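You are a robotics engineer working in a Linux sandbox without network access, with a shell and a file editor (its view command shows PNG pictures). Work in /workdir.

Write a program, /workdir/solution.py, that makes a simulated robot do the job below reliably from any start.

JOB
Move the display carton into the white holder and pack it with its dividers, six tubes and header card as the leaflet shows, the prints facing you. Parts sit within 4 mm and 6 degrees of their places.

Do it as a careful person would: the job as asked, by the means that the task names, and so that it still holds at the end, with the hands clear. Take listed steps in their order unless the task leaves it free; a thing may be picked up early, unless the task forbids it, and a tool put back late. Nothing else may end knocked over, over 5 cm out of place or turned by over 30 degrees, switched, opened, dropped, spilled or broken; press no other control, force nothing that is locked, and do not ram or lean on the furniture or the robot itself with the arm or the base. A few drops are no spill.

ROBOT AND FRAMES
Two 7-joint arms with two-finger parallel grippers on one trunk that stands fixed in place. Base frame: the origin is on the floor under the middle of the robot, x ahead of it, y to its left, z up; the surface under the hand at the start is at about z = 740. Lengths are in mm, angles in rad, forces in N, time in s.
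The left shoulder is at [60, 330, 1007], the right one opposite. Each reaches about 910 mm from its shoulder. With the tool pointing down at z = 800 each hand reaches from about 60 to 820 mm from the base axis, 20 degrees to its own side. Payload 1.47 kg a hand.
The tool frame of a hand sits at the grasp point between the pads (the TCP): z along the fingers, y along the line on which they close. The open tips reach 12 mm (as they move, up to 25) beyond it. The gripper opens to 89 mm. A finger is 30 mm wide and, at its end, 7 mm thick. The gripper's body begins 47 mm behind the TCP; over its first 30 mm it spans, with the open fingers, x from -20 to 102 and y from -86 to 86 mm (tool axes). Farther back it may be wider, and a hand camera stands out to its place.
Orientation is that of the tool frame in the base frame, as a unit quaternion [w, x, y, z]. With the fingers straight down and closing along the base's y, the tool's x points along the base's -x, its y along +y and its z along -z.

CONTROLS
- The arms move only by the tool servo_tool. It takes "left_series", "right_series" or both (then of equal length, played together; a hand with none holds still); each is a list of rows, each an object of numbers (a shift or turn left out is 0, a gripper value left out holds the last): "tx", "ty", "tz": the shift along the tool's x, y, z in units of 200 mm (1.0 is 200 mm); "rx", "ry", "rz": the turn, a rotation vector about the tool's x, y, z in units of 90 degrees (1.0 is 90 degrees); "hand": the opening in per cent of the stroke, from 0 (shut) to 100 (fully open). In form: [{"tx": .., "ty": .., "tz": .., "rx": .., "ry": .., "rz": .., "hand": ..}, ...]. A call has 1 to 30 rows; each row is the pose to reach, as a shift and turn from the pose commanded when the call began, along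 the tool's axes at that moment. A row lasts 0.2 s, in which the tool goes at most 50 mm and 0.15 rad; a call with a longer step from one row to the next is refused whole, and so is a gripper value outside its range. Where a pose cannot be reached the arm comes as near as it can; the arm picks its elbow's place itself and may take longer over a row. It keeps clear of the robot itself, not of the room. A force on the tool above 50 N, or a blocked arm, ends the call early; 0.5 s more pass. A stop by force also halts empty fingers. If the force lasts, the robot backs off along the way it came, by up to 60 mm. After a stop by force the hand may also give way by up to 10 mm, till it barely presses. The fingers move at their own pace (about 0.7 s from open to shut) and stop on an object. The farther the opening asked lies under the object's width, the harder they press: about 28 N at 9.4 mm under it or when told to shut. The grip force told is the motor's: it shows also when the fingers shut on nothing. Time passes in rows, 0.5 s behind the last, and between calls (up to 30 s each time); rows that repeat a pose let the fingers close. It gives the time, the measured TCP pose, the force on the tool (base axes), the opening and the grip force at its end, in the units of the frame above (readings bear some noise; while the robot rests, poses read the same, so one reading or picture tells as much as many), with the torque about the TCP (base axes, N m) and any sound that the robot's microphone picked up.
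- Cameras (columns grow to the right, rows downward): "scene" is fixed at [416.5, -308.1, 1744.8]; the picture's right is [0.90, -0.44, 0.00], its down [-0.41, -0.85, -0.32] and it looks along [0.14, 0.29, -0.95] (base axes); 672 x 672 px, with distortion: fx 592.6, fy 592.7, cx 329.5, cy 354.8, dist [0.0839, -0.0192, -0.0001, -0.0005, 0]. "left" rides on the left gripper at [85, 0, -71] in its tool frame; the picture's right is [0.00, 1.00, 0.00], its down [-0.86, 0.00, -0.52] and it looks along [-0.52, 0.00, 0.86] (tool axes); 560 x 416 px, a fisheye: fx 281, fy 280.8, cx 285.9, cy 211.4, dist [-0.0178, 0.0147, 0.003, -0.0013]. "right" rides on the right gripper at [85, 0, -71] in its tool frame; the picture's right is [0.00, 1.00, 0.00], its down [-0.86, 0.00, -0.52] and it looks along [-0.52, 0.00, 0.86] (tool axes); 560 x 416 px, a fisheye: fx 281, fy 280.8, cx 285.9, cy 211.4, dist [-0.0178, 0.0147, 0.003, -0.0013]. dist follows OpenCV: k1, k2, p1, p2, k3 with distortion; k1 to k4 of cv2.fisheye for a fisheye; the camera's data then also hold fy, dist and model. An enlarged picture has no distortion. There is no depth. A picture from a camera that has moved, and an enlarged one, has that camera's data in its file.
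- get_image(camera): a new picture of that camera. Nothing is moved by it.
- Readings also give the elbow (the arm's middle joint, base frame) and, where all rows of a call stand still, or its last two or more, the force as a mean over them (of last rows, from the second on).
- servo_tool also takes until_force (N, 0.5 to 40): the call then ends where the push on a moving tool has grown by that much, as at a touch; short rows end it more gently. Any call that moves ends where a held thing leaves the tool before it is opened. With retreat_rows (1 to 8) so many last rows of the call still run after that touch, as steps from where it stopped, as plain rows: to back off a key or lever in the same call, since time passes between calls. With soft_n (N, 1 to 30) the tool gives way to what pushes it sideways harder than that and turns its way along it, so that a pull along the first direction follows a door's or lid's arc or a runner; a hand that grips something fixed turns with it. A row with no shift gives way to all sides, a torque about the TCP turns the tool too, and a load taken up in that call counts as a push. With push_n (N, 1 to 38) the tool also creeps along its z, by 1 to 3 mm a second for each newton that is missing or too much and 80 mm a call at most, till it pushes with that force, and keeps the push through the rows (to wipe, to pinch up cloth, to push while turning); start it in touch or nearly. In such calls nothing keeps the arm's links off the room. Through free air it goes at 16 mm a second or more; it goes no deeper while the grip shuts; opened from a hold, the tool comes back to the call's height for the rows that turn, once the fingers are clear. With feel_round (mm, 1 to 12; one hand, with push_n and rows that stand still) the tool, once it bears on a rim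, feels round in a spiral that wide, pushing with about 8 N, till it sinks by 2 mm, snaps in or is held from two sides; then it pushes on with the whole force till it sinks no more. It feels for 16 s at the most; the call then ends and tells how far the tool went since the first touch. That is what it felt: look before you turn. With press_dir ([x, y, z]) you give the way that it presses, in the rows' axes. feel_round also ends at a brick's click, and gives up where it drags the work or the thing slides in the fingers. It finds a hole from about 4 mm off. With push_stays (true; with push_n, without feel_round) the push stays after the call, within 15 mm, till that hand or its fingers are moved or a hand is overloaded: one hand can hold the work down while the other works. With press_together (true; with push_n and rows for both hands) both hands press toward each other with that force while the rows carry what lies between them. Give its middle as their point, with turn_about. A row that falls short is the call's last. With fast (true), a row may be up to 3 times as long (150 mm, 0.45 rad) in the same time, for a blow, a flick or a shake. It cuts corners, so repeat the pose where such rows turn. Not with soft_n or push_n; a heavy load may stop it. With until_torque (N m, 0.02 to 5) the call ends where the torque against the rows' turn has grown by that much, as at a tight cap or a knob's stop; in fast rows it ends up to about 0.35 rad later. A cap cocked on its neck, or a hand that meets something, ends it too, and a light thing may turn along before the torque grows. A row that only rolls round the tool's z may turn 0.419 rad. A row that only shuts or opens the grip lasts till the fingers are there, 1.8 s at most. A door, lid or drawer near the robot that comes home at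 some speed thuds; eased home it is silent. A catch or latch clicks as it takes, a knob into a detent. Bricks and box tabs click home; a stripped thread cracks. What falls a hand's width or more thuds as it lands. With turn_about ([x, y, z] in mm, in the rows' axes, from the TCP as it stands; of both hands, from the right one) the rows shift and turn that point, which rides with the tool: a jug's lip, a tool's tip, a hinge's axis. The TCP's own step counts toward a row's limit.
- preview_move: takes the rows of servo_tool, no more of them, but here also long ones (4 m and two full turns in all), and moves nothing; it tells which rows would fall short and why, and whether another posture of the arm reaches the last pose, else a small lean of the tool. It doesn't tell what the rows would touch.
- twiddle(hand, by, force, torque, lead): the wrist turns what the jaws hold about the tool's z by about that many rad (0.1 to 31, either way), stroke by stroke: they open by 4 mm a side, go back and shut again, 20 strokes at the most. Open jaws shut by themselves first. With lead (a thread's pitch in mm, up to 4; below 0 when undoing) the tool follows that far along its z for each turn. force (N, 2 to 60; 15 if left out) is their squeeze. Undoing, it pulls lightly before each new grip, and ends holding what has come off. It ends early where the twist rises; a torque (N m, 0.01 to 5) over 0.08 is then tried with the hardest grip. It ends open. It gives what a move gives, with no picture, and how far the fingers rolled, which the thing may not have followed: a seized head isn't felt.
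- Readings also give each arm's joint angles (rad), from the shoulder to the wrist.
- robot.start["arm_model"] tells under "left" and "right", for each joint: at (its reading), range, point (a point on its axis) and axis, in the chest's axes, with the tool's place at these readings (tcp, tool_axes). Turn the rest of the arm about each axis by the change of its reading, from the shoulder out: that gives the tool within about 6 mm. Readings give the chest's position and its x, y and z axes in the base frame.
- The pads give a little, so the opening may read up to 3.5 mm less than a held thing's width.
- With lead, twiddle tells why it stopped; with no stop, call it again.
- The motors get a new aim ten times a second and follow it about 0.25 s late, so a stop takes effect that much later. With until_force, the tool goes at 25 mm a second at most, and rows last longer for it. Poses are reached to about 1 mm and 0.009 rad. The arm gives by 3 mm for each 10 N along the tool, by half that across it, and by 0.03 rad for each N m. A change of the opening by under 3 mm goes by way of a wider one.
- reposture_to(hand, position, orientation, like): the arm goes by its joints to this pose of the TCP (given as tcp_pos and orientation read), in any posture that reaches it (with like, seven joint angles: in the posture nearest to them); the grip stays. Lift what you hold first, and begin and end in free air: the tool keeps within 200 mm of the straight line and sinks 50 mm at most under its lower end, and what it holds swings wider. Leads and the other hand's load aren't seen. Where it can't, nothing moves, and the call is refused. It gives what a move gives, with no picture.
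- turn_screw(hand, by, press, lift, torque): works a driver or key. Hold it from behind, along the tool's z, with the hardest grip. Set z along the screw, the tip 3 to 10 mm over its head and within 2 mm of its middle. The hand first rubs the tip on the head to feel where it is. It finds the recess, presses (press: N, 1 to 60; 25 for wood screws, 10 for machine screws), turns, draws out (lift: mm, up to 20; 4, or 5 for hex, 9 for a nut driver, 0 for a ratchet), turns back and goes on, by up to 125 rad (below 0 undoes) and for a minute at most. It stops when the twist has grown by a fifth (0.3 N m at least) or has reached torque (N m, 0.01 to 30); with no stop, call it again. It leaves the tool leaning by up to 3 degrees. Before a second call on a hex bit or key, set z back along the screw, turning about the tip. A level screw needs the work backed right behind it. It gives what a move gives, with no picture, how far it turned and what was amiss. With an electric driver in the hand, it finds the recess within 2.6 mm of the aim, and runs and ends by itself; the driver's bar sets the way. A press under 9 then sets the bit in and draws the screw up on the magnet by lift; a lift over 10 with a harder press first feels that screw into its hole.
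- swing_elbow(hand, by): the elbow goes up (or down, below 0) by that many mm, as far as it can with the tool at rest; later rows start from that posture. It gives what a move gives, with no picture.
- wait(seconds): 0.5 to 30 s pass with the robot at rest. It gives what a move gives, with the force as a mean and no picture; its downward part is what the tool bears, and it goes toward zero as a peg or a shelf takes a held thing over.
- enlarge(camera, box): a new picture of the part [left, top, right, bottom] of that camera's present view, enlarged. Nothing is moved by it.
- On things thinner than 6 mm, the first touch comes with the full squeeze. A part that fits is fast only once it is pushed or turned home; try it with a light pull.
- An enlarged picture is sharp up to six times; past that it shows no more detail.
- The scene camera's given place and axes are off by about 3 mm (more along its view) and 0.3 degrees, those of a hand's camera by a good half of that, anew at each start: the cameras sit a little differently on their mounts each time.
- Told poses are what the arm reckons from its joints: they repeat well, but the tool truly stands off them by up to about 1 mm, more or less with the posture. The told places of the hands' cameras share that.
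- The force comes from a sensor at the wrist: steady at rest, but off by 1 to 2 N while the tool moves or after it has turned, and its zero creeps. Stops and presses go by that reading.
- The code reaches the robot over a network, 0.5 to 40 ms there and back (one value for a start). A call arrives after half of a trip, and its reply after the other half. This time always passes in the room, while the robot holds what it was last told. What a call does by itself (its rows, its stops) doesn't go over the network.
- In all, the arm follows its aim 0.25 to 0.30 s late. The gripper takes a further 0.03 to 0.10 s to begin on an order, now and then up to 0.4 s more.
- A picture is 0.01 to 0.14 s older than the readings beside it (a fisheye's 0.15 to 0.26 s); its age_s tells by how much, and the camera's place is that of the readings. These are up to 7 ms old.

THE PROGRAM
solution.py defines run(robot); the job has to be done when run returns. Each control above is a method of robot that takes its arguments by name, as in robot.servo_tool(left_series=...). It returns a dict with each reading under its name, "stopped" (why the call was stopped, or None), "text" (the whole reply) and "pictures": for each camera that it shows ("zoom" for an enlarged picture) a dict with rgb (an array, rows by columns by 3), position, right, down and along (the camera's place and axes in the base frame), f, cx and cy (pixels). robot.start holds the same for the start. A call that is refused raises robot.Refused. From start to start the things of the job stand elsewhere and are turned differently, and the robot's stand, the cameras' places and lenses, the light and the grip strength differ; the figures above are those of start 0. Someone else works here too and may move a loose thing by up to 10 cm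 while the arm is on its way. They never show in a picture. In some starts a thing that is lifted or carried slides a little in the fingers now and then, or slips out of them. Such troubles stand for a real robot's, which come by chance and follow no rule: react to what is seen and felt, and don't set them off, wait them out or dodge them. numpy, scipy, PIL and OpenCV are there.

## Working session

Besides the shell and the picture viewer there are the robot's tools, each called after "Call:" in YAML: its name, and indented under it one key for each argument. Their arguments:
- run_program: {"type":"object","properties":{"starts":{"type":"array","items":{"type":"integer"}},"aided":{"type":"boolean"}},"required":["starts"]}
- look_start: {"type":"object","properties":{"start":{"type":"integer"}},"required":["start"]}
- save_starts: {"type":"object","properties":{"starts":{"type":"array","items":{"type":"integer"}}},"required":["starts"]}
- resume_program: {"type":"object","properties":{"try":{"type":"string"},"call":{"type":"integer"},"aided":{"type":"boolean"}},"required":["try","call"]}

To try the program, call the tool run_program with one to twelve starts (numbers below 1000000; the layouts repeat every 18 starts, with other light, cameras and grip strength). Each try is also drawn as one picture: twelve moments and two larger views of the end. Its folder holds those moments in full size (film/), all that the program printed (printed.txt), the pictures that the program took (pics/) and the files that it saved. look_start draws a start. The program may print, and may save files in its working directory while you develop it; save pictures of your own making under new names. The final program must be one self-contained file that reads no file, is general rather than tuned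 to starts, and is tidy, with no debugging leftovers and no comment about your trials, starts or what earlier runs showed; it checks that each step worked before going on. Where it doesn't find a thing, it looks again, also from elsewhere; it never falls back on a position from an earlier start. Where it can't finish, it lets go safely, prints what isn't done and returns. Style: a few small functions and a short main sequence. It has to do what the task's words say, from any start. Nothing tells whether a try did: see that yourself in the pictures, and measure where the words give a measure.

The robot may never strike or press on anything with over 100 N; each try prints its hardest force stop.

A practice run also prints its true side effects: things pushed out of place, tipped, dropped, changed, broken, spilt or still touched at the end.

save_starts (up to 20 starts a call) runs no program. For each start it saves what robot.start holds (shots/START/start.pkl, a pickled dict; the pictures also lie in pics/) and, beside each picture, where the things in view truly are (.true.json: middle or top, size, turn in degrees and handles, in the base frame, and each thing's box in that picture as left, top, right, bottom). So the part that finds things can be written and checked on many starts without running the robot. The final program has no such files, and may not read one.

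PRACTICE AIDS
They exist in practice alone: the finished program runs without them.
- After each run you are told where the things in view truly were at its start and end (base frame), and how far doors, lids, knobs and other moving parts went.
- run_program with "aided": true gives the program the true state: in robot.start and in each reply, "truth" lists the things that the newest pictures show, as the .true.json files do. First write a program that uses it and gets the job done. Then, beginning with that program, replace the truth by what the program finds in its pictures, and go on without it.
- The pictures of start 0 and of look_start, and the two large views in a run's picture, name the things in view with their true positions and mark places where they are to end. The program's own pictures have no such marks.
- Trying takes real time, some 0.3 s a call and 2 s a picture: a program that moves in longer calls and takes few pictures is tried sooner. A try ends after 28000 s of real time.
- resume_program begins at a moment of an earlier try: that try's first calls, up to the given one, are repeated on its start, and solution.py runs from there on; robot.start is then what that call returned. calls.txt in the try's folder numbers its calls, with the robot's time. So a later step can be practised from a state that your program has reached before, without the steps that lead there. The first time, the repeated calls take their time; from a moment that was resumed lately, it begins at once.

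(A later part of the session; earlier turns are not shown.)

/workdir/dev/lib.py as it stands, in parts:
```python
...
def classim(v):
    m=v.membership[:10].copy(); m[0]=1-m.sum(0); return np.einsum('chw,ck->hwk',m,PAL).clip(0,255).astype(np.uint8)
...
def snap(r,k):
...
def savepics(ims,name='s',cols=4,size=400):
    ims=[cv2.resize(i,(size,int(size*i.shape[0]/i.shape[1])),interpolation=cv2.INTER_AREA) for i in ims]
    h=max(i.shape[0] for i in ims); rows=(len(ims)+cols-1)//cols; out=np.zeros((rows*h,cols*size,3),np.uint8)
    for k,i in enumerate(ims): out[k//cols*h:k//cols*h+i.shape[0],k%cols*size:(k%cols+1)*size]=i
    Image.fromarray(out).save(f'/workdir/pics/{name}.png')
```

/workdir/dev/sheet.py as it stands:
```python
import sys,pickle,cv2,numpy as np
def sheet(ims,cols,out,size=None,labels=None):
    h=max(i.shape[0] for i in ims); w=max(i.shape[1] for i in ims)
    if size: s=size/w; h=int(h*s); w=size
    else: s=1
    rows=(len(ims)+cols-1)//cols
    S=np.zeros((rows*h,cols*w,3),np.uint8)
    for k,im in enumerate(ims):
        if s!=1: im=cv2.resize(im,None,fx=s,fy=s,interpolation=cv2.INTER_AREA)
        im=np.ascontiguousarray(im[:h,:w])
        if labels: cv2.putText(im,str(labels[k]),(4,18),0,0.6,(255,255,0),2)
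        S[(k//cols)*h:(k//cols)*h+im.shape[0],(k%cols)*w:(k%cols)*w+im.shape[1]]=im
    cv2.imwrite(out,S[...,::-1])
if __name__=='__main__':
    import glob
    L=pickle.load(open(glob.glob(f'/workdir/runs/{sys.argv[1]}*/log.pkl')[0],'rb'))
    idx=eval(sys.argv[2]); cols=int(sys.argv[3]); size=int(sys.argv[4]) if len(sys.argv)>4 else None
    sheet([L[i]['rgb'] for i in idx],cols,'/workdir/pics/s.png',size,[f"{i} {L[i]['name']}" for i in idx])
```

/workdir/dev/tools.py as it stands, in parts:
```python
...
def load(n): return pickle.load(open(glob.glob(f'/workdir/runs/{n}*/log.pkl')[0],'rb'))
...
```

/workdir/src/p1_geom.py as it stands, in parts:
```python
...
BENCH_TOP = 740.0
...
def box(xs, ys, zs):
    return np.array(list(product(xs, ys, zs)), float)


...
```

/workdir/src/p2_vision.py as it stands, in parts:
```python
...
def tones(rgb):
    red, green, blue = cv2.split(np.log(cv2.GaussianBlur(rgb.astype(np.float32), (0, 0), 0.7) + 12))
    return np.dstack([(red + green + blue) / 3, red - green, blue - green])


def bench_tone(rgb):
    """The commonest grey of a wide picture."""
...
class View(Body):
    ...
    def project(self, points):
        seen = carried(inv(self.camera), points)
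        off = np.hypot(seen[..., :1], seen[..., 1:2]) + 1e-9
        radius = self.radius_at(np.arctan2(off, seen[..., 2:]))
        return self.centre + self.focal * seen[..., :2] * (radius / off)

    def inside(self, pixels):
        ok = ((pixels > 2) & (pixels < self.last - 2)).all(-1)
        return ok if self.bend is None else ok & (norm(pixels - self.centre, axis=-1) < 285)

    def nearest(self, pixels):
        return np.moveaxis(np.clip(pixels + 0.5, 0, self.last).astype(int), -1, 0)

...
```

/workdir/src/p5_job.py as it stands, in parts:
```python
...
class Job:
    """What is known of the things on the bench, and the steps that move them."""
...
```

Call:
run_program:
  starts: [92,93,95,99,80,84,85,88]
  aided: true

```text
start 92: the program ran to its end; ended at 624 s after 148 calls; force stops 0; side effects: none; picture: runs/014_start92/film.png
truly, at the start (base frame, mm): display carton middle [455.0, 196.0, 773.0], turned -163.0 degrees; long divider middle [700.0, 120.0, 770.0], turned -90.0 degrees; short divider middle [648.0, 166.0, 770.0], turned -90.0 degrees; short divider middle [648.0, 74.0, 770.0], turned -90.0 degrees; display tube middle [480.0, -121.0, 799.0], turned 68.0 degrees; display tube middle [529.0, -450.0, 799.0], turned -151.0 degrees; display tube middle [477.0, -238.0, 799.0], turned -146.0 degrees; display tube middle [730.0, -233.0, 799.0], turned -161.0 degrees; display tube middle [580.0, -259.0, 805.0], turned 3.0 degrees; display tube middle [740.0, -86.0, 799.0], turned 49.0 degrees; header card middle [753.0, 120.0, 831.0], turned -90.0 degrees
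truly, at the end (base frame, mm): display carton middle [455.0, 196.0, 773.0], turned -163.0 degrees; long divider middle [700.0, 120.0, 770.0], turned -90.0 degrees; short divider middle [648.0, 166.0, 770.0], turned -90.0 degrees; short divider middle [648.0, 74.0, 770.0], turned -90.0 degrees; display tube middle [480.0, -121.0, 799.0], turned 68.0 degrees; display tube middle [529.0, -450.0, 799.0], turned -151.0 degrees; display tube middle [477.0, -238.0, 799.0], turned -146.0 degrees; display tube middle [730.0, -233.0, 799.0], turned -161.0 degrees; display tube middle [580.0, -259.0, 805.0], turned 3.0 degrees; display tube middle [740.0, -86.0, 799.0], turned 49.0 degrees; header card middle [753.0, 120.0, 831.0], turned -90.0 degrees
carton: no way to get at the carton
carton: no way to get at the carton
carton: no way to get at the carton
carton: no way to get at the carton
Not done: carton, long divider, short divider, short divider, cream tube, green tube, pink tube, cream tube, green tube, pink tube, header card

start 93: the program ran to its end; ended at 1112 s after 659 calls; force stops 0; side effects: none; picture: runs/014_start93/film.png
truly, at the start (base frame, mm): display carton middle [456.0, 107.0, 773.0], turned 53.0 degrees; long divider middle [700.0, 170.0, 770.0], turned -90.0 degrees; short divider middle [648.0, 216.0, 770.0], turned -90.0 degrees; short divider middle [648.0, 124.0, 770.0], turned -90.0 degrees; display tube middle [339.0, -211.0, 799.0], turned -67.0 degrees; display tube middle [452.0, -181.0, 799.0], turned 93.0 degrees; display tube middle [515.0, -269.0, 799.0], turned 164.0 degrees; display tube middle [482.0, -335.0, 799.0], turned -26.0 degrees; display tube middle [505.0, -429.0, 799.0], turned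 22.0 degrees; display tube middle [728.0, -181.0, 799.0], turned 148.0 degrees; header card middle [753.0, 170.0, 831.0], turned -90.0 degrees
truly, at the end (base frame, mm): display carton middle [606.0, -99.0, 779.0], turned -90.0 degrees; long divider middle [603.0, -100.0, 773.0], turned -90.0 degrees; short divider middle [601.0, -125.0, 799.0], turned -179.0 degrees; short divider middle [603.0, -75.0, 773.0], turned 1.0 degrees; display tube middle [339.0, -211.0, 799.0], turned -67.0 degrees; display tube middle [452.0, -181.0, 799.0], turned 93.0 degrees; display tube middle [515.0, -269.0, 799.0], turned 164.0 degrees; display tube middle [482.0, -335.0, 799.0], turned -26.0 degrees; display tube middle [505.0, -429.0, 799.0], turned 22.0 degrees; display tube middle [728.0, -181.0, 799.0], turned 148.0 degrees; header card middle [743.0, -71.0, 752.0], turned -91.0 degrees
short divider: practice drop
short divider: the short divider does not go in
short divider: the short divider does not go in
short divider: the short divider does not go in
short divider: the short divider does not go in
header card: practice drop
header card: the fingers missed the header card
Not done: short divider, cream tube, green tube, pink tube, cream tube, green tube, pink tube, header card

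start 95: the program ran to its end; ended at 222 s after 101 calls; force stops 0; side effects: none; picture: runs/014_start95/film.png
truly, at the start (base frame, mm): display carton middle [355.0, 185.0, 773.0], turned 65.0 degrees; long divider middle [700.0, 320.0, 770.0], turned -90.0 degrees; short divider middle [648.0, 366.0, 770.0], turned -90.0 degrees; short divider middle [648.0, 274.0, 770.0], turned -90.0 degrees; display tube middle [454.0, -36.0, 799.0], turned -23.0 degrees; display tube middle [668.0, -333.0, 805.0], turned 25.0 degrees; display tube middle [674.0, 76.0, 805.0], turned 95.0 degrees; display tube middle [470.0, -145.0, 799.0], turned 34.0 degrees; display tube middle [470.0, 46.0, 799.0], turned -60.0 degrees; display tube middle [726.0, -54.0, 799.0], turned 180.0 degrees; header card middle [753.0, 320.0, 831.0], turned -90.0 degrees
truly, at the end (base frame, mm): display carton middle [477.0, 115.0, 800.0], turned -35.0 degrees; long divider middle [700.0, 320.0, 770.0], turned -90.0 degrees; short divider middle [648.0, 366.0, 770.0], turned -90.0 degrees; short divider middle [648.0, 274.0, 770.0], turned -90.0 degrees; display tube middle [454.0, -36.0, 799.0], turned -23.0 degrees; display tube middle [668.0, -333.0, 805.0], turned 25.0 degrees; display tube middle [469.0, 411.0, 799.0], turned 0.0 degrees; display tube middle [470.0, -145.0, 799.0], turned 34.0 degrees; display tube middle [470.0, 46.0, 799.0], turned -59.0 degrees; display tube middle [726.0, -54.0, 799.0], turned 180.0 degrees; header card middle [753.0, 320.0, 831.0], turned -90.0 degrees
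carton: practice drop
carton: no way to get at the carton
carton: no way to get at the carton
Not done: carton, long divider, short divider, short divider, cream tube, green tube, pink tube, cream tube, green tube, pink tube, header card

start 99: the program ran to its end; ended at 763 s after 406 calls; force stops 0; side effects: none; picture: runs/014_start99/film.png
truly, at the start (base frame, mm): display carton middle [365.0, 105.0, 773.0], turned 29.0 degrees; long divider middle [700.0, 270.0, 770.0], turned -90.0 degrees; short divider middle [648.0, 316.0, 770.0], turned -90.0 degrees; short divider middle [648.0, 224.0, 770.0], turned -90.0 degrees; display tube middle [760.0, -37.0, 799.0], turned 178.0 degrees; display tube middle [424.0, -175.0, 799.0], turned 19.0 degrees; display tube middle [745.0, -116.0, 799.0], turned 167.0 degrees; display tube middle [475.0, -334.0, 799.0], turned 77.0 degrees; display tube middle [724.0, -381.0, 799.0], turned 32.0 degrees; display tube middle [443.0, -88.0, 799.0], turned 70.0 degrees; header card middle [753.0, 270.0, 831.0], turned -90.0 degrees
truly, at the end (base frame, mm): display carton middle [608.0, 1.0, 779.0], turned -90.0 degrees; long divider middle [606.0, 0.0, 773.0], turned 90.0 degrees; short divider middle [606.0, -24.0, 773.0], turned 180.0 degrees; short divider middle [604.0, 24.0, 799.0], turned 1.0 degrees; display tube middle [760.0, -37.0, 799.0], turned 178.0 degrees; display tube middle [424.0, -175.0, 799.0], turned 19.0 degrees; display tube middle [745.0, -116.0, 799.0], turned 167.0 degrees; display tube middle [475.0, -334.0, 799.0], turned 77.0 degrees; display tube middle [724.0, -381.0, 799.0], turned 32.0 degrees; display tube middle [443.0, -88.0, 799.0], turned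 70.0 degrees; header card middle [651.0, 2.0, 834.0], turned -90.0 degrees
long divider: stopped in row 9 (left hand): the held thing left the tool; the commanded pose is now the measured one
long divider: practice drop
short divider: practice drop
short divider: the short divider is not steady in the hand
short divider: no way to get at the short divider
short divider: no way to get at the short divider
header card: the header card slipped out
Not done: short divider, cream tube, green tube, pink tube, cream tube, green tube, pink tube

start 80: the program ran to its end; ended at 797 s after 451 calls; force stops 0; side effects: none; picture: runs/014_start80/film.png
truly, at the start (base frame, mm): display carton middle [463.0, 79.0, 773.0], turned 52.0 degrees; long divider middle [700.0, 120.0, 770.0], turned -90.0 degrees; short divider middle [648.0, 166.0, 770.0], turned -90.0 degrees; short divider middle [648.0, 74.0, 770.0], turned -90.0 degrees; display tube middle [404.0, -158.0, 799.0], turned -173.0 degrees; display tube middle [528.0, -410.0, 799.0], turned 127.0 degrees; display tube middle [588.0, -83.0, 805.0], turned 118.0 degrees; display tube middle [641.0, -583.0, 799.0], turned -179.0 degrees; display tube middle [608.0, -216.0, 805.0], turned -148.0 degrees; display tube middle [733.0, -190.0, 799.0], turned 122.0 degrees; header card middle [753.0, 120.0, 831.0], turned -90.0 degrees
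truly, at the end (base frame, mm): display carton middle [608.0, -149.0, 779.0], turned -90.0 degrees; long divider middle [606.0, -150.0, 773.0], turned -90.0 degrees; short divider middle [605.0, -125.0, 773.0], turned 0.0 degrees; short divider middle [606.0, -174.0, 773.0], turned 0.0 degrees; display tube middle [404.0, -158.0, 799.0], turned -173.0 degrees; display tube middle [528.0, -410.0, 799.0], turned 127.0 degrees; display tube middle [396.0, -510.0, 799.0], turned 135.0 degrees; display tube middle [641.0, -583.0, 799.0], turned -179.0 degrees; display tube middle [397.0, -309.0, 799.0], turned -90.0 degrees; display tube middle [733.0, -190.0, 799.0], turned 122.0 degrees; header card middle [636.0, -14.0, 787.0], turned -100.0 degrees
carton: practice drop
short divider: practice drop
short divider: stopped (right hand): the held thing left the tool; the commanded pose is now the measured one
header card: practice drop
Not done: cream tube, green tube, pink tube, cream tube, green tube, pink tube, header card

start 84: the program ran to its end; ended at 532 s after 293 calls; force stops 0; side effects: none; picture: runs/014_start84/film.png
truly, at the start (base frame, mm): display carton middle [444.0, 168.0, 773.0], turned -148.0 degrees; long divider middle [700.0, 120.0, 770.0], turned -90.0 degrees; short divider middle [648.0, 166.0, 770.0], turned -90.0 degrees; short divider middle [648.0, 74.0, 770.0], turned -90.0 degrees; display tube middle [655.0, -141.0, 805.0], turned 4.0 degrees; display tube middle [746.0, -378.0, 799.0], turned -97.0 degrees; display tube middle [590.0, -112.0, 805.0], turned 141.0 degrees; display tube middle [600.0, -217.0, 805.0], turned -47.0 degrees; display tube middle [489.0, -447.0, 799.0], turned -20.0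 degrees; display tube middle [472.0, -326.0, 799.0], turned -117.0 degrees; header card middle [753.0, 120.0, 831.0], turned -90.0 degrees
truly, at the end (base frame, mm): display carton middle [607.0, -150.0, 779.0], turned -90.0 degrees; long divider middle [605.0, -150.0, 773.0], turned -90.0 degrees; short divider middle [605.0, -175.0, 773.0], turned 0.0 degrees; short divider middle [606.0, -126.0, 773.0], turned 0.0 degrees; display tube middle [329.0, -270.0, 799.0], turned 0.0 degrees; display tube middle [746.0, -378.0, 799.0], turned -97.0 degrees; display tube middle [328.0, -429.0, 799.0], turned 0.0 degrees; display tube middle [362.0, -109.0, 799.0], turned 90.0 degrees; display tube middle [489.0, -447.0, 799.0], turned -20.0 degrees; display tube middle [472.0, -326.0, 799.0], turned -117.0 degrees; header card middle [650.0, -150.0, 834.0], turned -90.0 degrees
short divider: practice drop
Not done: cream tube, green tube, pink tube, cream tube, green tube, pink tube

start 85: the program ran to its end; ended at 707 s after 393 calls; force stops 0; side effects: none; picture: runs/014_start85/film.png
truly, at the start (base frame, mm): display carton middle [459.0, 73.0, 773.0], turned -12.0 degrees; long divider middle [700.0, 120.0, 770.0], turned -90.0 degrees; short divider middle [648.0, 166.0, 770.0], turned -90.0 degrees; short divider middle [648.0, 74.0, 770.0], turned -90.0 degrees; display tube middle [736.0, -159.0, 799.0], turned 13.0 degrees; display tube middle [677.0, -250.0, 805.0], turned -155.0 degrees; display tube middle [489.0, -392.0, 799.0], turned -11.0 degrees; display tube middle [656.0, -584.0, 799.0], turned 97.0 degrees; display tube middle [785.0, -425.0, 799.0], turned 10.0 degrees; display tube middle [613.0,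 -112.0, 805.0], turned -34.0 degrees; header card middle [753.0, 120.0, 831.0], turned -90.0 degrees
truly, at the end (base frame, mm): display carton middle [606.0, -150.0, 779.0], turned -90.0 degrees; long divider middle [603.0, -150.0, 773.0], turned -90.0 degrees; short divider middle [604.0, -126.0, 773.0], turned 0.0 degrees; short divider middle [604.0, -175.0, 773.0], turned -180.0 degrees; display tube middle [737.0, -160.0, 799.0], turned 13.0 degrees; display tube middle [328.0, -312.0, 799.0], turned -180.0 degrees; display tube middle [489.0, -392.0, 799.0], turned -11.0 degrees; display tube middle [656.0, -584.0, 799.0], turned 97.0 degrees; display tube middle [785.0, -425.0, 799.0], turned 10.0 degrees; display tube middle [362.0, -110.0, 799.0], turned 90.0 degrees; header card middle [647.0, -151.0, 834.0], turned -90.0 degrees
short divider: practice drop
short divider: the fingers missed the short divider
short divider: the fingers missed the short divider
header card: practice drop
Not done: cream tube, green tube, pink tube, cream tube, green tube, pink tube

start 88: the program ran to its end; ended at 253 s after 117 calls; force stops 0; side effects: none; picture: runs/014_start88/film.png
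truly, at the start (base frame, mm): display carton middle [470.0, 255.0, 773.0], turned -85.0 degrees; long divider middle [700.0, 170.0, 770.0], turned -90.0 degrees; short divider middle [648.0, 216.0, 770.0], turned -90.0 degrees; short divider middle [648.0, 124.0, 770.0], turned -90.0 degrees; display tube middle [426.0, -153.0, 799.0], turned -62.0 degrees; display tube middle [475.0, -383.0, 799.0], turned 165.0 degrees; display tube middle [748.0, -330.0, 799.0], turned -174.0 degrees; display tube middle [658.0, -130.0, 805.0], turned 120.0 degrees; display tube middle [381.0, -422.0, 799.0], turned -64.0 degrees; display tube middle [739.0, -219.0, 799.0], turned 38.0 degrees; header card middle [753.0, 170.0, 831.0], turned -90.0 degrees
truly, at the end (base frame, mm): display carton middle [635.0, -91.0, 795.0], turned -87.0 degrees; long divider middle [700.0, 170.0, 770.0], turned -90.0 degrees; short divider middle [648.0, 216.0, 770.0], turned -90.0 degrees; short divider middle [648.0, 124.0, 770.0], turned -90.0 degrees; display tube middle [426.0, -153.0, 799.0], turned -62.0 degrees; display tube middle [475.0, -383.0, 799.0], turned 165.0 degrees; display tube middle [748.0, -330.0, 799.0], turned -174.0 degrees; display tube middle [362.0, 22.0, 799.0], turned 90.0 degrees; display tube middle [381.0, -422.0, 799.0], turned -64.0 degrees; display tube middle [739.0, -219.0, 799.0], turned 38.0 degrees; header card middle [753.0, 170.0, 831.0], turned -90.0 degrees
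carton: stopped in row 10 (right hand): the held thing left the tool; the commanded pose is now the measured one
carton: practice drop
Not done: carton, long divider, short divider, short divider, cream tube, green tube, pink tube, cream tube, green tube, pink tube, header card
```

```bash
cd /workdir; f(){ grep -E "$2" runs/014_start$1/dbg.txt | sed 's/the commanded pose is now the measured one//; s/  */ /g' | cut -c1-200 | ${3:-cat}; echo; }; f 92 "FAIL|MISHAP|PLAN|GONE|see#(1[7-9]|2[0-9]|3[0-9]) (pink|carton|holder)" "head -14"; f 95 "FORCED|MISHAP|PLAN|GONE|see#.* carton" "tail -8"; f 88 "FORCED|MISHAP|PLAN|GONE|see#.* carton|grasp|misfit" "tail -12"
```

```text
[19 24s] see#6 carton FAIL [0.81, 0.74, 0.87, 0.77, 0.8, 0.82] [692. 122.5 740. ] y180.0 t0.0 moved 1020.5/180.0 ERR[237. -73.5 0. ] y-107.0 t0.0
[19 24s] see#7 carton FAIL [0.49, 0.47, 0.56, 0.56, 0.62, 0.71] [ 836.3 -206. 753.4] y162.0 t56.4 moved 1155.6/157.6 ERR[ 408.5 -406. -1.3] y-125.0 t56.4
[19 24s] see#8 carton FAIL [0.94, 1.09, 1.13, 1.04, 0.79, 1.15] [866. 173.5 740. ] y-20.1 t0.0 moved 1152.2/20.1 ERR[411. -22.5 0. ] y52.9 t0.0
[19 24s] see#12 short divider FAIL [0.56, 0.38, 0.5, 0.5, 0.76, 0.75, 0.79, 0.77] [ 881.1 -124.1 760.7] y-124.4 t76.3 moved 1151.3/139.1 ERR[ 220.2 -217.6 -3.6] y55.6 t76.3
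[19 24s] see#16 cream tube FAIL [0.48, 1.03, 1.1] [1208.4 34.8 770. ] y-164.6 t25.2 moved 1433.3/165.5 ERR[472.4 96. 24.3] y56.4 t25.2
[19 24s] see#17 cream tube FAIL [0.59, 0.71, 0.73] [ 851. -127.2 771.8] y129.8 t117.1 moved 1133.9/161.5 ERR[147.7 -78.8 -54.1] y-9.2 t117.1
[19 24s] see#18 cream tube FAIL [1.01, 1.15, 1.27] [886.8 221.6 746.2] y30.4 t88.4 moved 1099.8/107.0 ERR[ 95.3 278.9 -51.1] y71.4 t88.4
[19 24s] see#19 pink tube FAIL [0.47, 0.95, 0.91] [1078.4 -172.5 732. ] y175.5 t98.2 moved 1328.4/175.0 ERR[396.7 -89.5 -75.4] y36.5 t98.2
[19 24s] see#20 pink tube FAIL [0.42, 0.97, 1.08] [ 956.5 -147.6 695.3] y4.8 t96.3 moved 1178.2/152.9 ERR[ 250.7 -13.9 -110.2] y45.8 t96.3
[19 24s] see#21 pink tube ok [0.73, 1.26, 1.23] [1189.9 -248.6 744.8] y51.3 t103.9 moved 1413.1/111.3 ERR[496.3 28.6 -68.3] y-57.7 t103.9
[19 24s] see#22 green tube FAIL [0.86, 0.82, 0.87] [ 968.1 -407.1 756. ] y94.2 t97.5 moved 1279.6/126.7 ERR[ 242.5 -232.4 -50.7] y-14.8 t97.5
[19 24s] see#23 green tube FAIL [0.83, 0.84, 0.86] [ 965.5 -407.1 756. ] y99.9 t97.5 moved 1281.7/129.8 ERR[ 245.6 -231.8 -50.7] y-9.1 t97.5
[19 24s] see#24 green tube FAIL [0.87, 0.88, 0.86] [ 968.8 -407.3 756. ] y91.1 t97.5 moved 1277.9/125.0 ERR[ 240. -232.7 -50.7] y-17.9 t97.5
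[19 24s] see#25 cream tube FAIL [0.59, 0.9, 0.64] [ 865.9 -324.3 743.7] y-82.4 t85.9 moved 1132.3/111.2 ERR[128.4 -32.9 -51.1] y-11.4 t85.9

[64 156s] FORCED DROP carton 0.57
[66 158s] MISHAP practice drop
[85 178s] low [('carton', 0.03, 72905), ('pink tube', 0.42, 12381)] GONE ['carton']
[85 178s] see#36 carton ok [0.97, 0.98, 1.03, 1.06, 1.26, 1.28] [485.3 127.5 814.3] y54.5 t129.4 moved 900.8/136.5 ERR[-5.8 -8.7 -6.7] y-0.5 t63.4
[85 178s] MISHAP no way to get at the carton
[101 222s] see#37 carton FAIL [1.26, 1.33] [485.2 127.6 814.3] y-125.5 t129.4 moved 0.1/180.0 ERR[-5.9 -8.7 -6.7] y179.5 t63.4
[101 222s] see#38 carton ok [1.01, 0.94, 1.13, 1.6] [459.8 90.6 787.1] y54.6 t66.3 moved 910.8/82.9 ERR[-0.1 0.6 0.3] y-0.4 t0.3
[101 222s] MISHAP no way to get at the carton

[35 101s] grasp right gap 10.4 extra 0.3 F [-0.2, 0.1, 0.0]
[36 104s] MISHAP stopped in row 10 (right hand): the held thing left the tool; 
[56 128s] see#33 carton ok [1.63, 1.51] [471.2 255.6 740. ] y4.5 t0.0 moved 0.2/0.0 ERR[ 1.2 0.6 -0. ] y-0.5 t0.0
[56 128s] PLAN 0->None R green tube c20 w10 [ 657.6 -129.8 746.3] y29.9 t0.0 -> [361.7 20.7 738.9] y135.0 t0.0 lean 10/10 cpu 9
[65 156s] PLAN 0->None R green tube c20 w10 [ 661.2 -123.3 746.3] y30.3 t0.1 -> [361.7 20.7 738.9] y-0.0 t0.0 lean 0/0 cpu 8
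[75 179s] grasp right gap 10.4 extra -0.2 F [0.1, 0.1, 0.0]
[90 202s] PLAN 0->0 L carton c20 w10 [471.2 255.6 740. ] y4.5 t0.0 lean 12/12 cpu 2
[99 220s] see#38 carton ok [1.54, 1.27] [470.5 255.4 740. ] y4.8 t0.0 moved 0.7/0.3 ERR[ 0.5 0.4 -0. ] y-0.2 t0.0
[102 223s] misfit 0 94.99
[105 230s] grasp left gap 9.9 extra 0.5 F [-0.1, 0.3, 0.2]
[110 239s] FORCED DROP carton 1
[112 242s] MISHAP practice drop
```

```bash
cd /workdir; grep -E "see#([0-5]) " runs/014_start92/dbg.txt | cut -c1-170; grep -E "see#(5[0-9]|6[0-9]).* (holder|rack|carton)" runs/014_start92/dbg.txt | cut -c1-170| head; python - <<'E'
exec(open('/workdir/dev/lib.py').read())
job,b,V,s=snap('014_start92',6)
print([v.grey for v in V])
savepics([v.rgb for v in V]+[classim(v) for v in V],cols=4,size=330)
E
```

```text
[19 24s]    see#0 parcel ok [1.43] [925.  281.3 740.1] y-1.7 t0.1 moved 1217.5/1.7 
[19 24s]    see#1 parcel ok [1.24] [ 925.9 -578.3  739.6] y2.6 t0.5 moved 1318.7/2.7 
[19 24s]    see#2 leaflet ok [0.95] [883.5  68.6 740.7] y39.4 t0.3 moved 1156.2/39.4 
[19 24s]    see#3 tray ok [1.51] [ 626.8 -417.   740. ] y-0.0 t0.1 moved 1055.7/0.1 
[19 24s]    see#4 holder ok [0.78] [997.3 -48.6 739.6] y34.8 t0.2 moved 1242.9/34.8 
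[19 24s]    see#5 rack ok [1.05] [805.2 123.6 740.1] y1.2 t1.0 moved 1100.8/1.6 
[50 170s]    see#60 carton FAIL [0.22, 0.12, 0.71, 0.68, 0.71, 0.63] [1048.6  336.4  710.8] y170.8 t36.5 moved 1323.2/168.8 ERR[613.2 141.  -35.7] y-116.2 t36.5
[50 170s]    see#61 carton FAIL [0.6, 0.67, 0.62, 0.66, 0.7, 0.65] [725.6 153.1 740. ] y-89.8 t0.1 moved 1047.7/89.8 ERR[270.6 -42.9   0. ] y-16.8 t0.1
[50 170s]    see#62 carton FAIL [0.55, 1.03, 0.66, 0.85, 0.95, 1.05] [ 836.1 -800.9  863.8] y-92.0 t133.4 moved 1424.3/150.5 ERR[  378.9 -1020.8    68.1] y-19.0 t133.4Traceback (most recent call last):
  File "<stdin>", line 1, in <module>
  File "<string>", line 3, in <module>
ModuleNotFoundError: No module named 'sheet'
```

View /workdir/pics/s.png

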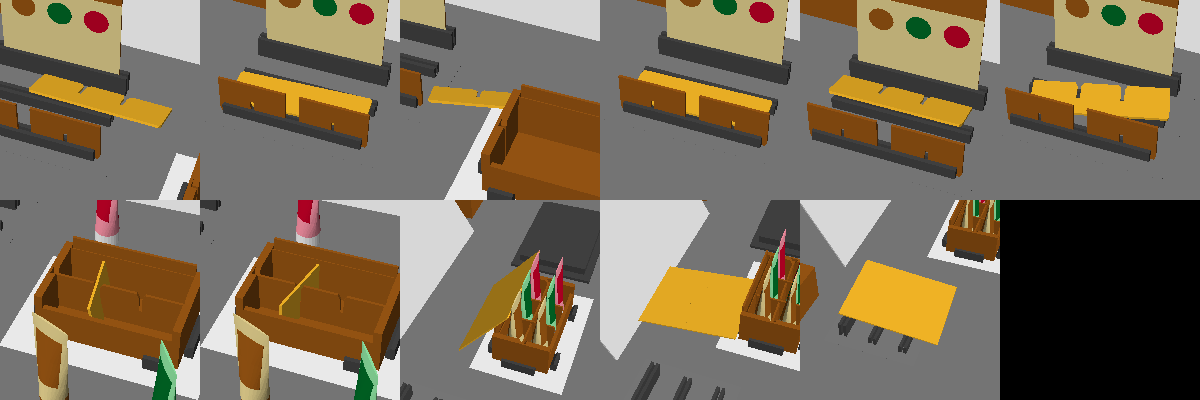

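```bash
cd /workdir/dev; python - <<'E'
exec(open('/workdir/dev/lib.py').read())
job,b,V,s=snap('014_start92',6)
print([v.grey for v in V])
savepics([v.rgb for v in V]+[classim(v) for v in V],cols=4,size=330)
E
```

```text
[array([ 5.49,  0.02, -0.02], dtype=float32), array([ 5.14,  0.04, -0.04], dtype=float32), array([ 5.49,  0.02, -0.02], dtype=float32), array([ 5.14,  0.04, -0.04], dtype=float32)]
```

View /workdir/pics/s.png

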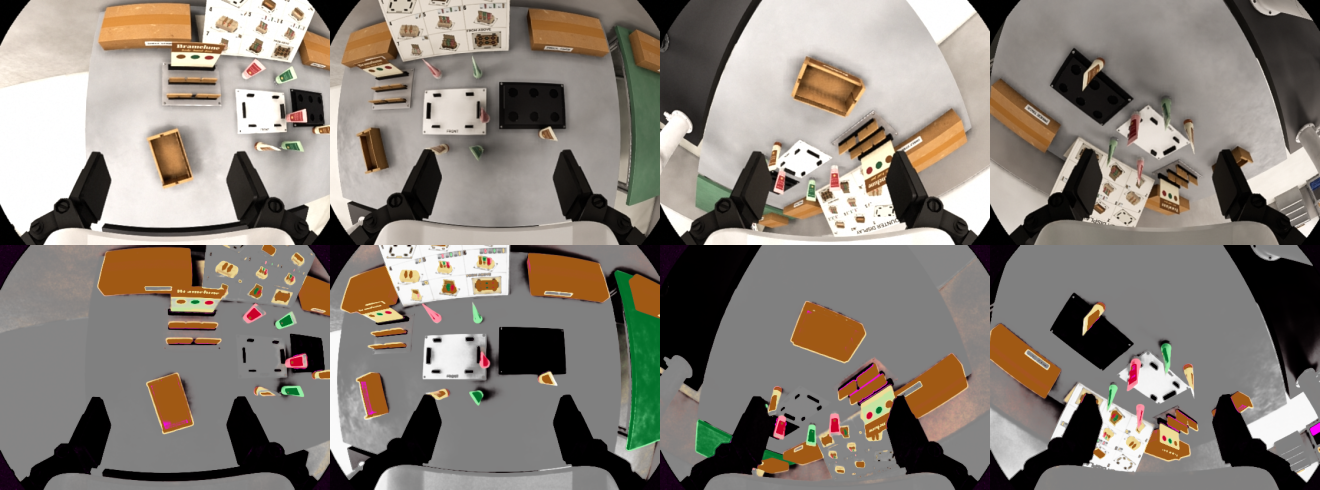

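Call:
save_starts:
  starts: [100,101,102,103,104,105,106,107,108,109,110,111,112,113,114,115,116,117,118,119]

```text
shots/100: start.pkl, pics/000_scene.true.json, pics/000_right.true.json, pics/000_left.true.json
shots/101: start.pkl, pics/000_scene.true.json, pics/000_right.true.json, pics/000_left.true.json
shots/102: start.pkl, pics/000_scene.true.json, pics/000_right.true.json, pics/000_left.true.json
shots/103: start.pkl, pics/000_scene.true.json, pics/000_right.true.json, pics/000_left.true.json
shots/104: start.pkl, pics/000_scene.true.json, pics/000_right.true.json, pics/000_left.true.json
shots/105: start.pkl, pics/000_scene.true.json, pics/000_right.true.json, pics/000_left.true.json
shots/106: start.pkl, pics/000_scene.true.json, pics/000_right.true.json, pics/000_left.true.json
shots/107: start.pkl, pics/000_scene.true.json, pics/000_right.true.json, pics/000_left.true.json
shots/108: start.pkl, pics/000_scene.true.json, pics/000_right.true.json, pics/000_left.true.json
shots/109: start.pkl, pics/000_scene.true.json, pics/000_right.true.json, pics/000_left.true.json
shots/110: start.pkl, pics/000_scene.true.json, pics/000_right.true.json, pics/000_left.true.json
shots/111: start.pkl, pics/000_scene.true.json, pics/000_right.true.json, pics/000_left.true.json
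shots/112: start.pkl, pics/000_scene.true.json, pics/000_right.true.json, pics/000_left.true.json
shots/113: start.pkl, pics/000_scene.true.json, pics/000_right.true.json, pics/000_left.true.json
shots/114: start.pkl, pics/000_scene.true.json, pics/000_right.true.json, pics/000_left.true.json
shots/115: start.pkl, pics/000_scene.true.json, pics/000_right.true.json, pics/000_left.true.json
shots/116: start.pkl, pics/000_scene.true.json, pics/000_right.true.json, pics/000_left.true.json
shots/117: start.pkl, pics/000_scene.true.json, pics/000_right.true.json, pics/000_left.true.json
shots/118: start.pkl, pics/000_scene.true.json, pics/000_right.true.json, pics/000_left.true.json
shots/119: start.pkl, pics/000_scene.true.json, pics/000_right.true.json, pics/000_left.true.json
```

Call:
save_starts:
  starts: [120,121,122,123,124,125,126,127,128,129,130,131,132,133,134,135,136,137,138,139]

```text
shots/120: start.pkl, pics/000_scene.true.json, pics/000_right.true.json, pics/000_left.true.json
shots/121: start.pkl, pics/000_scene.true.json, pics/000_right.true.json, pics/000_left.true.json
shots/122: start.pkl, pics/000_scene.true.json, pics/000_right.true.json, pics/000_left.true.json
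shots/123: start.pkl, pics/000_scene.true.json, pics/000_right.true.json, pics/000_left.true.json
shots/124: start.pkl, pics/000_scene.true.json, pics/000_right.true.json, pics/000_left.true.json
shots/125: start.pkl, pics/000_scene.true.json, pics/000_right.true.json, pics/000_left.true.json
shots/126: start.pkl, pics/000_scene.true.json, pics/000_right.true.json, pics/000_left.true.json
shots/127: start.pkl, pics/000_scene.true.json, pics/000_right.true.json, pics/000_left.true.json
shots/128: start.pkl, pics/000_scene.true.json, pics/000_right.true.json, pics/000_left.true.json
shots/129: start.pkl, pics/000_scene.true.json, pics/000_right.true.json, pics/000_left.true.json
shots/130: start.pkl, pics/000_scene.true.json, pics/000_right.true.json, pics/000_left.true.json
shots/131: start.pkl, pics/000_scene.true.json, pics/000_right.true.json, pics/000_left.true.json
shots/132: start.pkl, pics/000_scene.true.json, pics/000_right.true.json, pics/000_left.true.json
shots/133: start.pkl, pics/000_scene.true.json, pics/000_right.true.json, pics/000_left.true.json
shots/134: start.pkl, pics/000_scene.true.json, pics/000_right.true.json, pics/000_left.true.json
shots/135: start.pkl, pics/000_scene.true.json, pics/000_right.true.json, pics/000_left.true.json
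shots/136: start.pkl, pics/000_scene.true.json, pics/000_right.true.json, pics/000_left.true.json
shots/137: start.pkl, pics/000_scene.true.json, pics/000_right.true.json, pics/000_left.true.json
shots/138: start.pkl, pics/000_scene.true.json, pics/000_right.true.json, pics/000_left.true.json
shots/139: start.pkl, pics/000_scene.true.json, pics/000_right.true.json, pics/000_left.true.json
```

Call:
save_starts:
  starts: [140,141,142,143,144,145,146,147,148,149,150,151,152,153,154,155,156,157,158,159]

```text
shots/140: start.pkl, pics/000_scene.true.json, pics/000_right.true.json, pics/000_left.true.json
shots/141: start.pkl, pics/000_scene.true.json, pics/000_right.true.json, pics/000_left.true.json
shots/142: start.pkl, pics/000_scene.true.json, pics/000_right.true.json, pics/000_left.true.json
shots/143: start.pkl, pics/000_scene.true.json, pics/000_right.true.json, pics/000_left.true.json
shots/144: start.pkl, pics/000_scene.true.json, pics/000_right.true.json, pics/000_left.true.json
shots/145: start.pkl, pics/000_scene.true.json, pics/000_right.true.json, pics/000_left.true.json
shots/146: start.pkl, pics/000_scene.true.json, pics/000_right.true.json, pics/000_left.true.json
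shots/147: start.pkl, pics/000_scene.true.json, pics/000_right.true.json, pics/000_left.true.json
shots/148: start.pkl, pics/000_scene.true.json, pics/000_right.true.json, pics/000_left.true.json
shots/149: start.pkl, pics/000_scene.true.json, pics/000_right.true.json, pics/000_left.true.json
shots/150: start.pkl, pics/000_scene.true.json, pics/000_right.true.json, pics/000_left.true.json
shots/151: start.pkl, pics/000_scene.true.json, pics/000_right.true.json, pics/000_left.true.json
shots/152: start.pkl, pics/000_scene.true.json, pics/000_right.true.json, pics/000_left.true.json
shots/153: start.pkl, pics/000_scene.true.json, pics/000_right.true.json, pics/000_left.true.json
shots/154: start.pkl, pics/000_scene.true.json, pics/000_right.true.json, pics/000_left.true.json
shots/155: start.pkl, pics/000_scene.true.json, pics/000_right.true.json, pics/000_left.true.json
shots/156: start.pkl, pics/000_scene.true.json, pics/000_right.true.json, pics/000_left.true.json
shots/157: start.pkl, pics/000_scene.true.json, pics/000_right.true.json, pics/000_left.true.json
shots/158: start.pkl, pics/000_scene.true.json, pics/000_right.true.json, pics/000_left.true.json
shots/159: start.pkl, pics/000_scene.true.json, pics/000_right.true.json, pics/000_left.true.json
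```

```bash
cd /workdir/dev; cat > t36.py <<'E'
exec(open('/workdir/dev/lib.py').read())
rows=[]
for s in list(range(36))+list(range(100,160)):
    class R: start=pickle.load(open(f'/workdir/shots/{s}/start.pkl','rb'))
    job=Job(R)
    for a in job.arms:
        v=a.lens; g=box(np.arange(300,860,10),np.arange(-600,600,10),[BENCH_TOP]); px=v.project(g); c,r=v.nearest(px[v.inside(px)])
        t=tones(v.rgb)[r,c]; t=t[(t[:,0]>4.2)&(norm(t[:,1:],axis=1)<0.2)]; m=np.median(t,0)
        for _ in range(5): m=t[norm((t-m)/(0.25,0.06,0.06),axis=1)<1].mean(0)
        sel=t[norm((t-m)/(0.25,0.06,0.06),axis=1)<1]
        gr=v.rgb.astype(np.float32).mean(2); nz=np.median(abs(gr-cv2.GaussianBlur(gr,(0,0),2))[r,c])/np.exp(m[0])*100
        rows.append((s,a.side[0],*m,bench_tone(v.rgb)[0],sel[:,0].std(),nz))
A=np.array([r[2:] for r in rows]); print(np.percentile(A,[0,5,25,50,75,95,100],axis=0).round(3))
for k,name in ((0,'bright'),(1,'rg'),(2,'bg'),(5,'noise')):
    o=np.argsort(A[:,k]); print(name,'low',[(rows[i][0],rows[i][1],round(float(A[i,k]),2)) for i in o[:5]],'high',[(rows[i][0],rows[i][1],round(float(A[i,k]),2)) for i in o[-7:]])
print('old differs',[(r[0],r[1],round(float(r[2]),2),round(float(r[5]),2)) for r in rows if abs(r[2]-r[5])>0.07])
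E
python t36.py; grep -h "grey" /dev/null; python - <<'E'
exec(open('/workdir/dev/lib.py').read())
for d in sorted(glob.glob('/workdir/runs/01[1234]*')):
    job,b,V,s=snap(d.split('/')[-1],0); o=[]
    for v in V:
        g=box(np.arange(300,860,10),np.arange(-600,600,10),[BENCH_TOP]); px=v.project(g); c,r=v.nearest(px[v.inside(px)])
        t=tones(v.rgb)[r,c]; t=t[(t[:,0]>4.2)&(norm(t[:,1:],axis=1)<0.2)]; m=np.median(t,0)
        for _ in range(5): m=t[norm((t-m)/(0.25,0.06,0.06),axis=1)<1].mean(0)
        o.append(f"{v.grey[0]:.2f}/{m[0]:.2f}")
    print(d[-11:],*o)
E
```

```text
[[ 4.5  -0.14 -0.08  4.53  0.07  0.4 ]
 [ 4.75 -0.07 -0.03  4.78  0.08  0.59]
 [ 4.84 -0.03  0.01  4.88  0.09  0.79]
 [ 4.92 -0.01  0.03  4.96  0.1   0.99]
 [ 5.    0.01  0.05  5.04  0.1   1.34]
 [ 5.09  0.04  0.09  5.14  0.11  1.63]
 [ 5.29  0.17  0.13  5.32  0.13  1.87]]
bright low [(19, 'r', 4.5), (124, 'l', 4.59), (1, 'l', 4.64), (4, 'l', 4.67), (148, 'l', 4.71)] high [(29, 'l', 5.11), (159, 'l', 5.12), (32, 'l', 5.13), (12, 'l', 5.15), (32, 'r', 5.18), (26, 'l', 5.2), (150, 'l', 5.29)]
rg low [(147, 'l', -0.15), (15, 'l', -0.11), (157, 'r', -0.1), (116, 'r', -0.08), (17, 'r', -0.07)] high [(119, 'r', 0.05), (128, 'l', 0.05), (103, 'r', 0.06), (128, 'r', 0.07), (14, 'r', 0.08), (2, 'l', 0.08), (137, 'r', 0.17)]
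bg low [(137, 'r', -0.08), (128, 'l', -0.05), (128, 'r', -0.05), (21, 'r', -0.04), (106, 'l', -0.04)] high [(155, 'r', 0.1), (155, 'l', 0.1), (15, 'l', 0.1), (157, 'r', 0.11), (147, 'l', 0.12), (17, 'r', 0.12), (17, 'l', 0.13)]
noise low [(32, 'r', 0.4), (32, 'l', 0.45), (116, 'l', 0.56), (0, 'r', 0.57), (159, 'l', 0.57)] high [(157, 'l', 1.73), (133, 'l', 1.75), (101, 'r', 1.76), (129, 'l', 1.78), (151, 'l', 1.78), (109, 'r', 1.85), (2, 'l', 1.87)]
old differs [(3, 'l', 4.76, 4.87), (10, 'l', 4.83, 4.92), (17, 'l', 4.95, 5.03), (19, 'l', 4.81, 5.03), (34, 'l', 4.89, 5.14), (100, 'l', 5.01, 5.09), (111, 'l', 5.03, 5.17), (125, 'l', 4.84, 4.93), (127, 'l', 4.91, 4.98), (133, 'l', 4.78, 4.9), (138, 'l', 4.98, 5.25), (139, 'l', 4.94, 5.03), (144, 'l', 4.95, 5.02), (149, 'l', 5.0, 5.08), (158, 'l', 4.84, 4.92)]
011_start57 5.05/5.00 5.06/5.06 5.05/4.95 5.06/5.15
011_start59 4.99/4.96 4.98/4.95 4.99/4.82 4.98/4.96
012_start55 4.89/4.85 4.81/4.79 4.89/4.97 4.81/4.81
012_start61 5.21/5.18 5.07/5.04 5.21/5.20 5.07/5.12
012_start64 5.08/5.04 5.27/5.24 5.08/5.05 5.27/5.13
012_start69 5.07/5.04 5.12/5.12 5.07/5.05 5.12/5.03
013_start56 4.86/4.79 4.88/4.88 4.86/4.87 4.88/4.84
013_start74 5.10/5.05 4.97/4.94 5.10/4.98 4.97/4.93
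013_start75 5.12/5.08 5.06/5.06 5.12/5.17 5.06/5.11
013_start77 4.95/4.89 5.03/5.03 4.95/4.95 5.03/4.92
014_start80 5.08/5.04 5.12/5.13 5.08/5.05 5.12/5.11
014_start84 4.91/4.83 4.95/4.96 4.91/4.81 4.95/4.90
014_start85 4.99/4.91 5.08/5.07 4.99/4.86 5.08/5.16
014_start88 4.90/4.87 4.89/4.88 4.90/4.91 4.89/4.82
014_start92 5.49/5.42 5.14/5.15 5.49/5.35 5.14/5.10
014_start93 5.01/4.95 4.96/4.96 5.01/4.97 4.96/4.87
014_start95 4.75/4.65 5.04/5.04 4.75/4.70 5.04/4.89
014_start99 4.89/4.84 4.94/4.95 4.89/4.91 4.94/4.99
```

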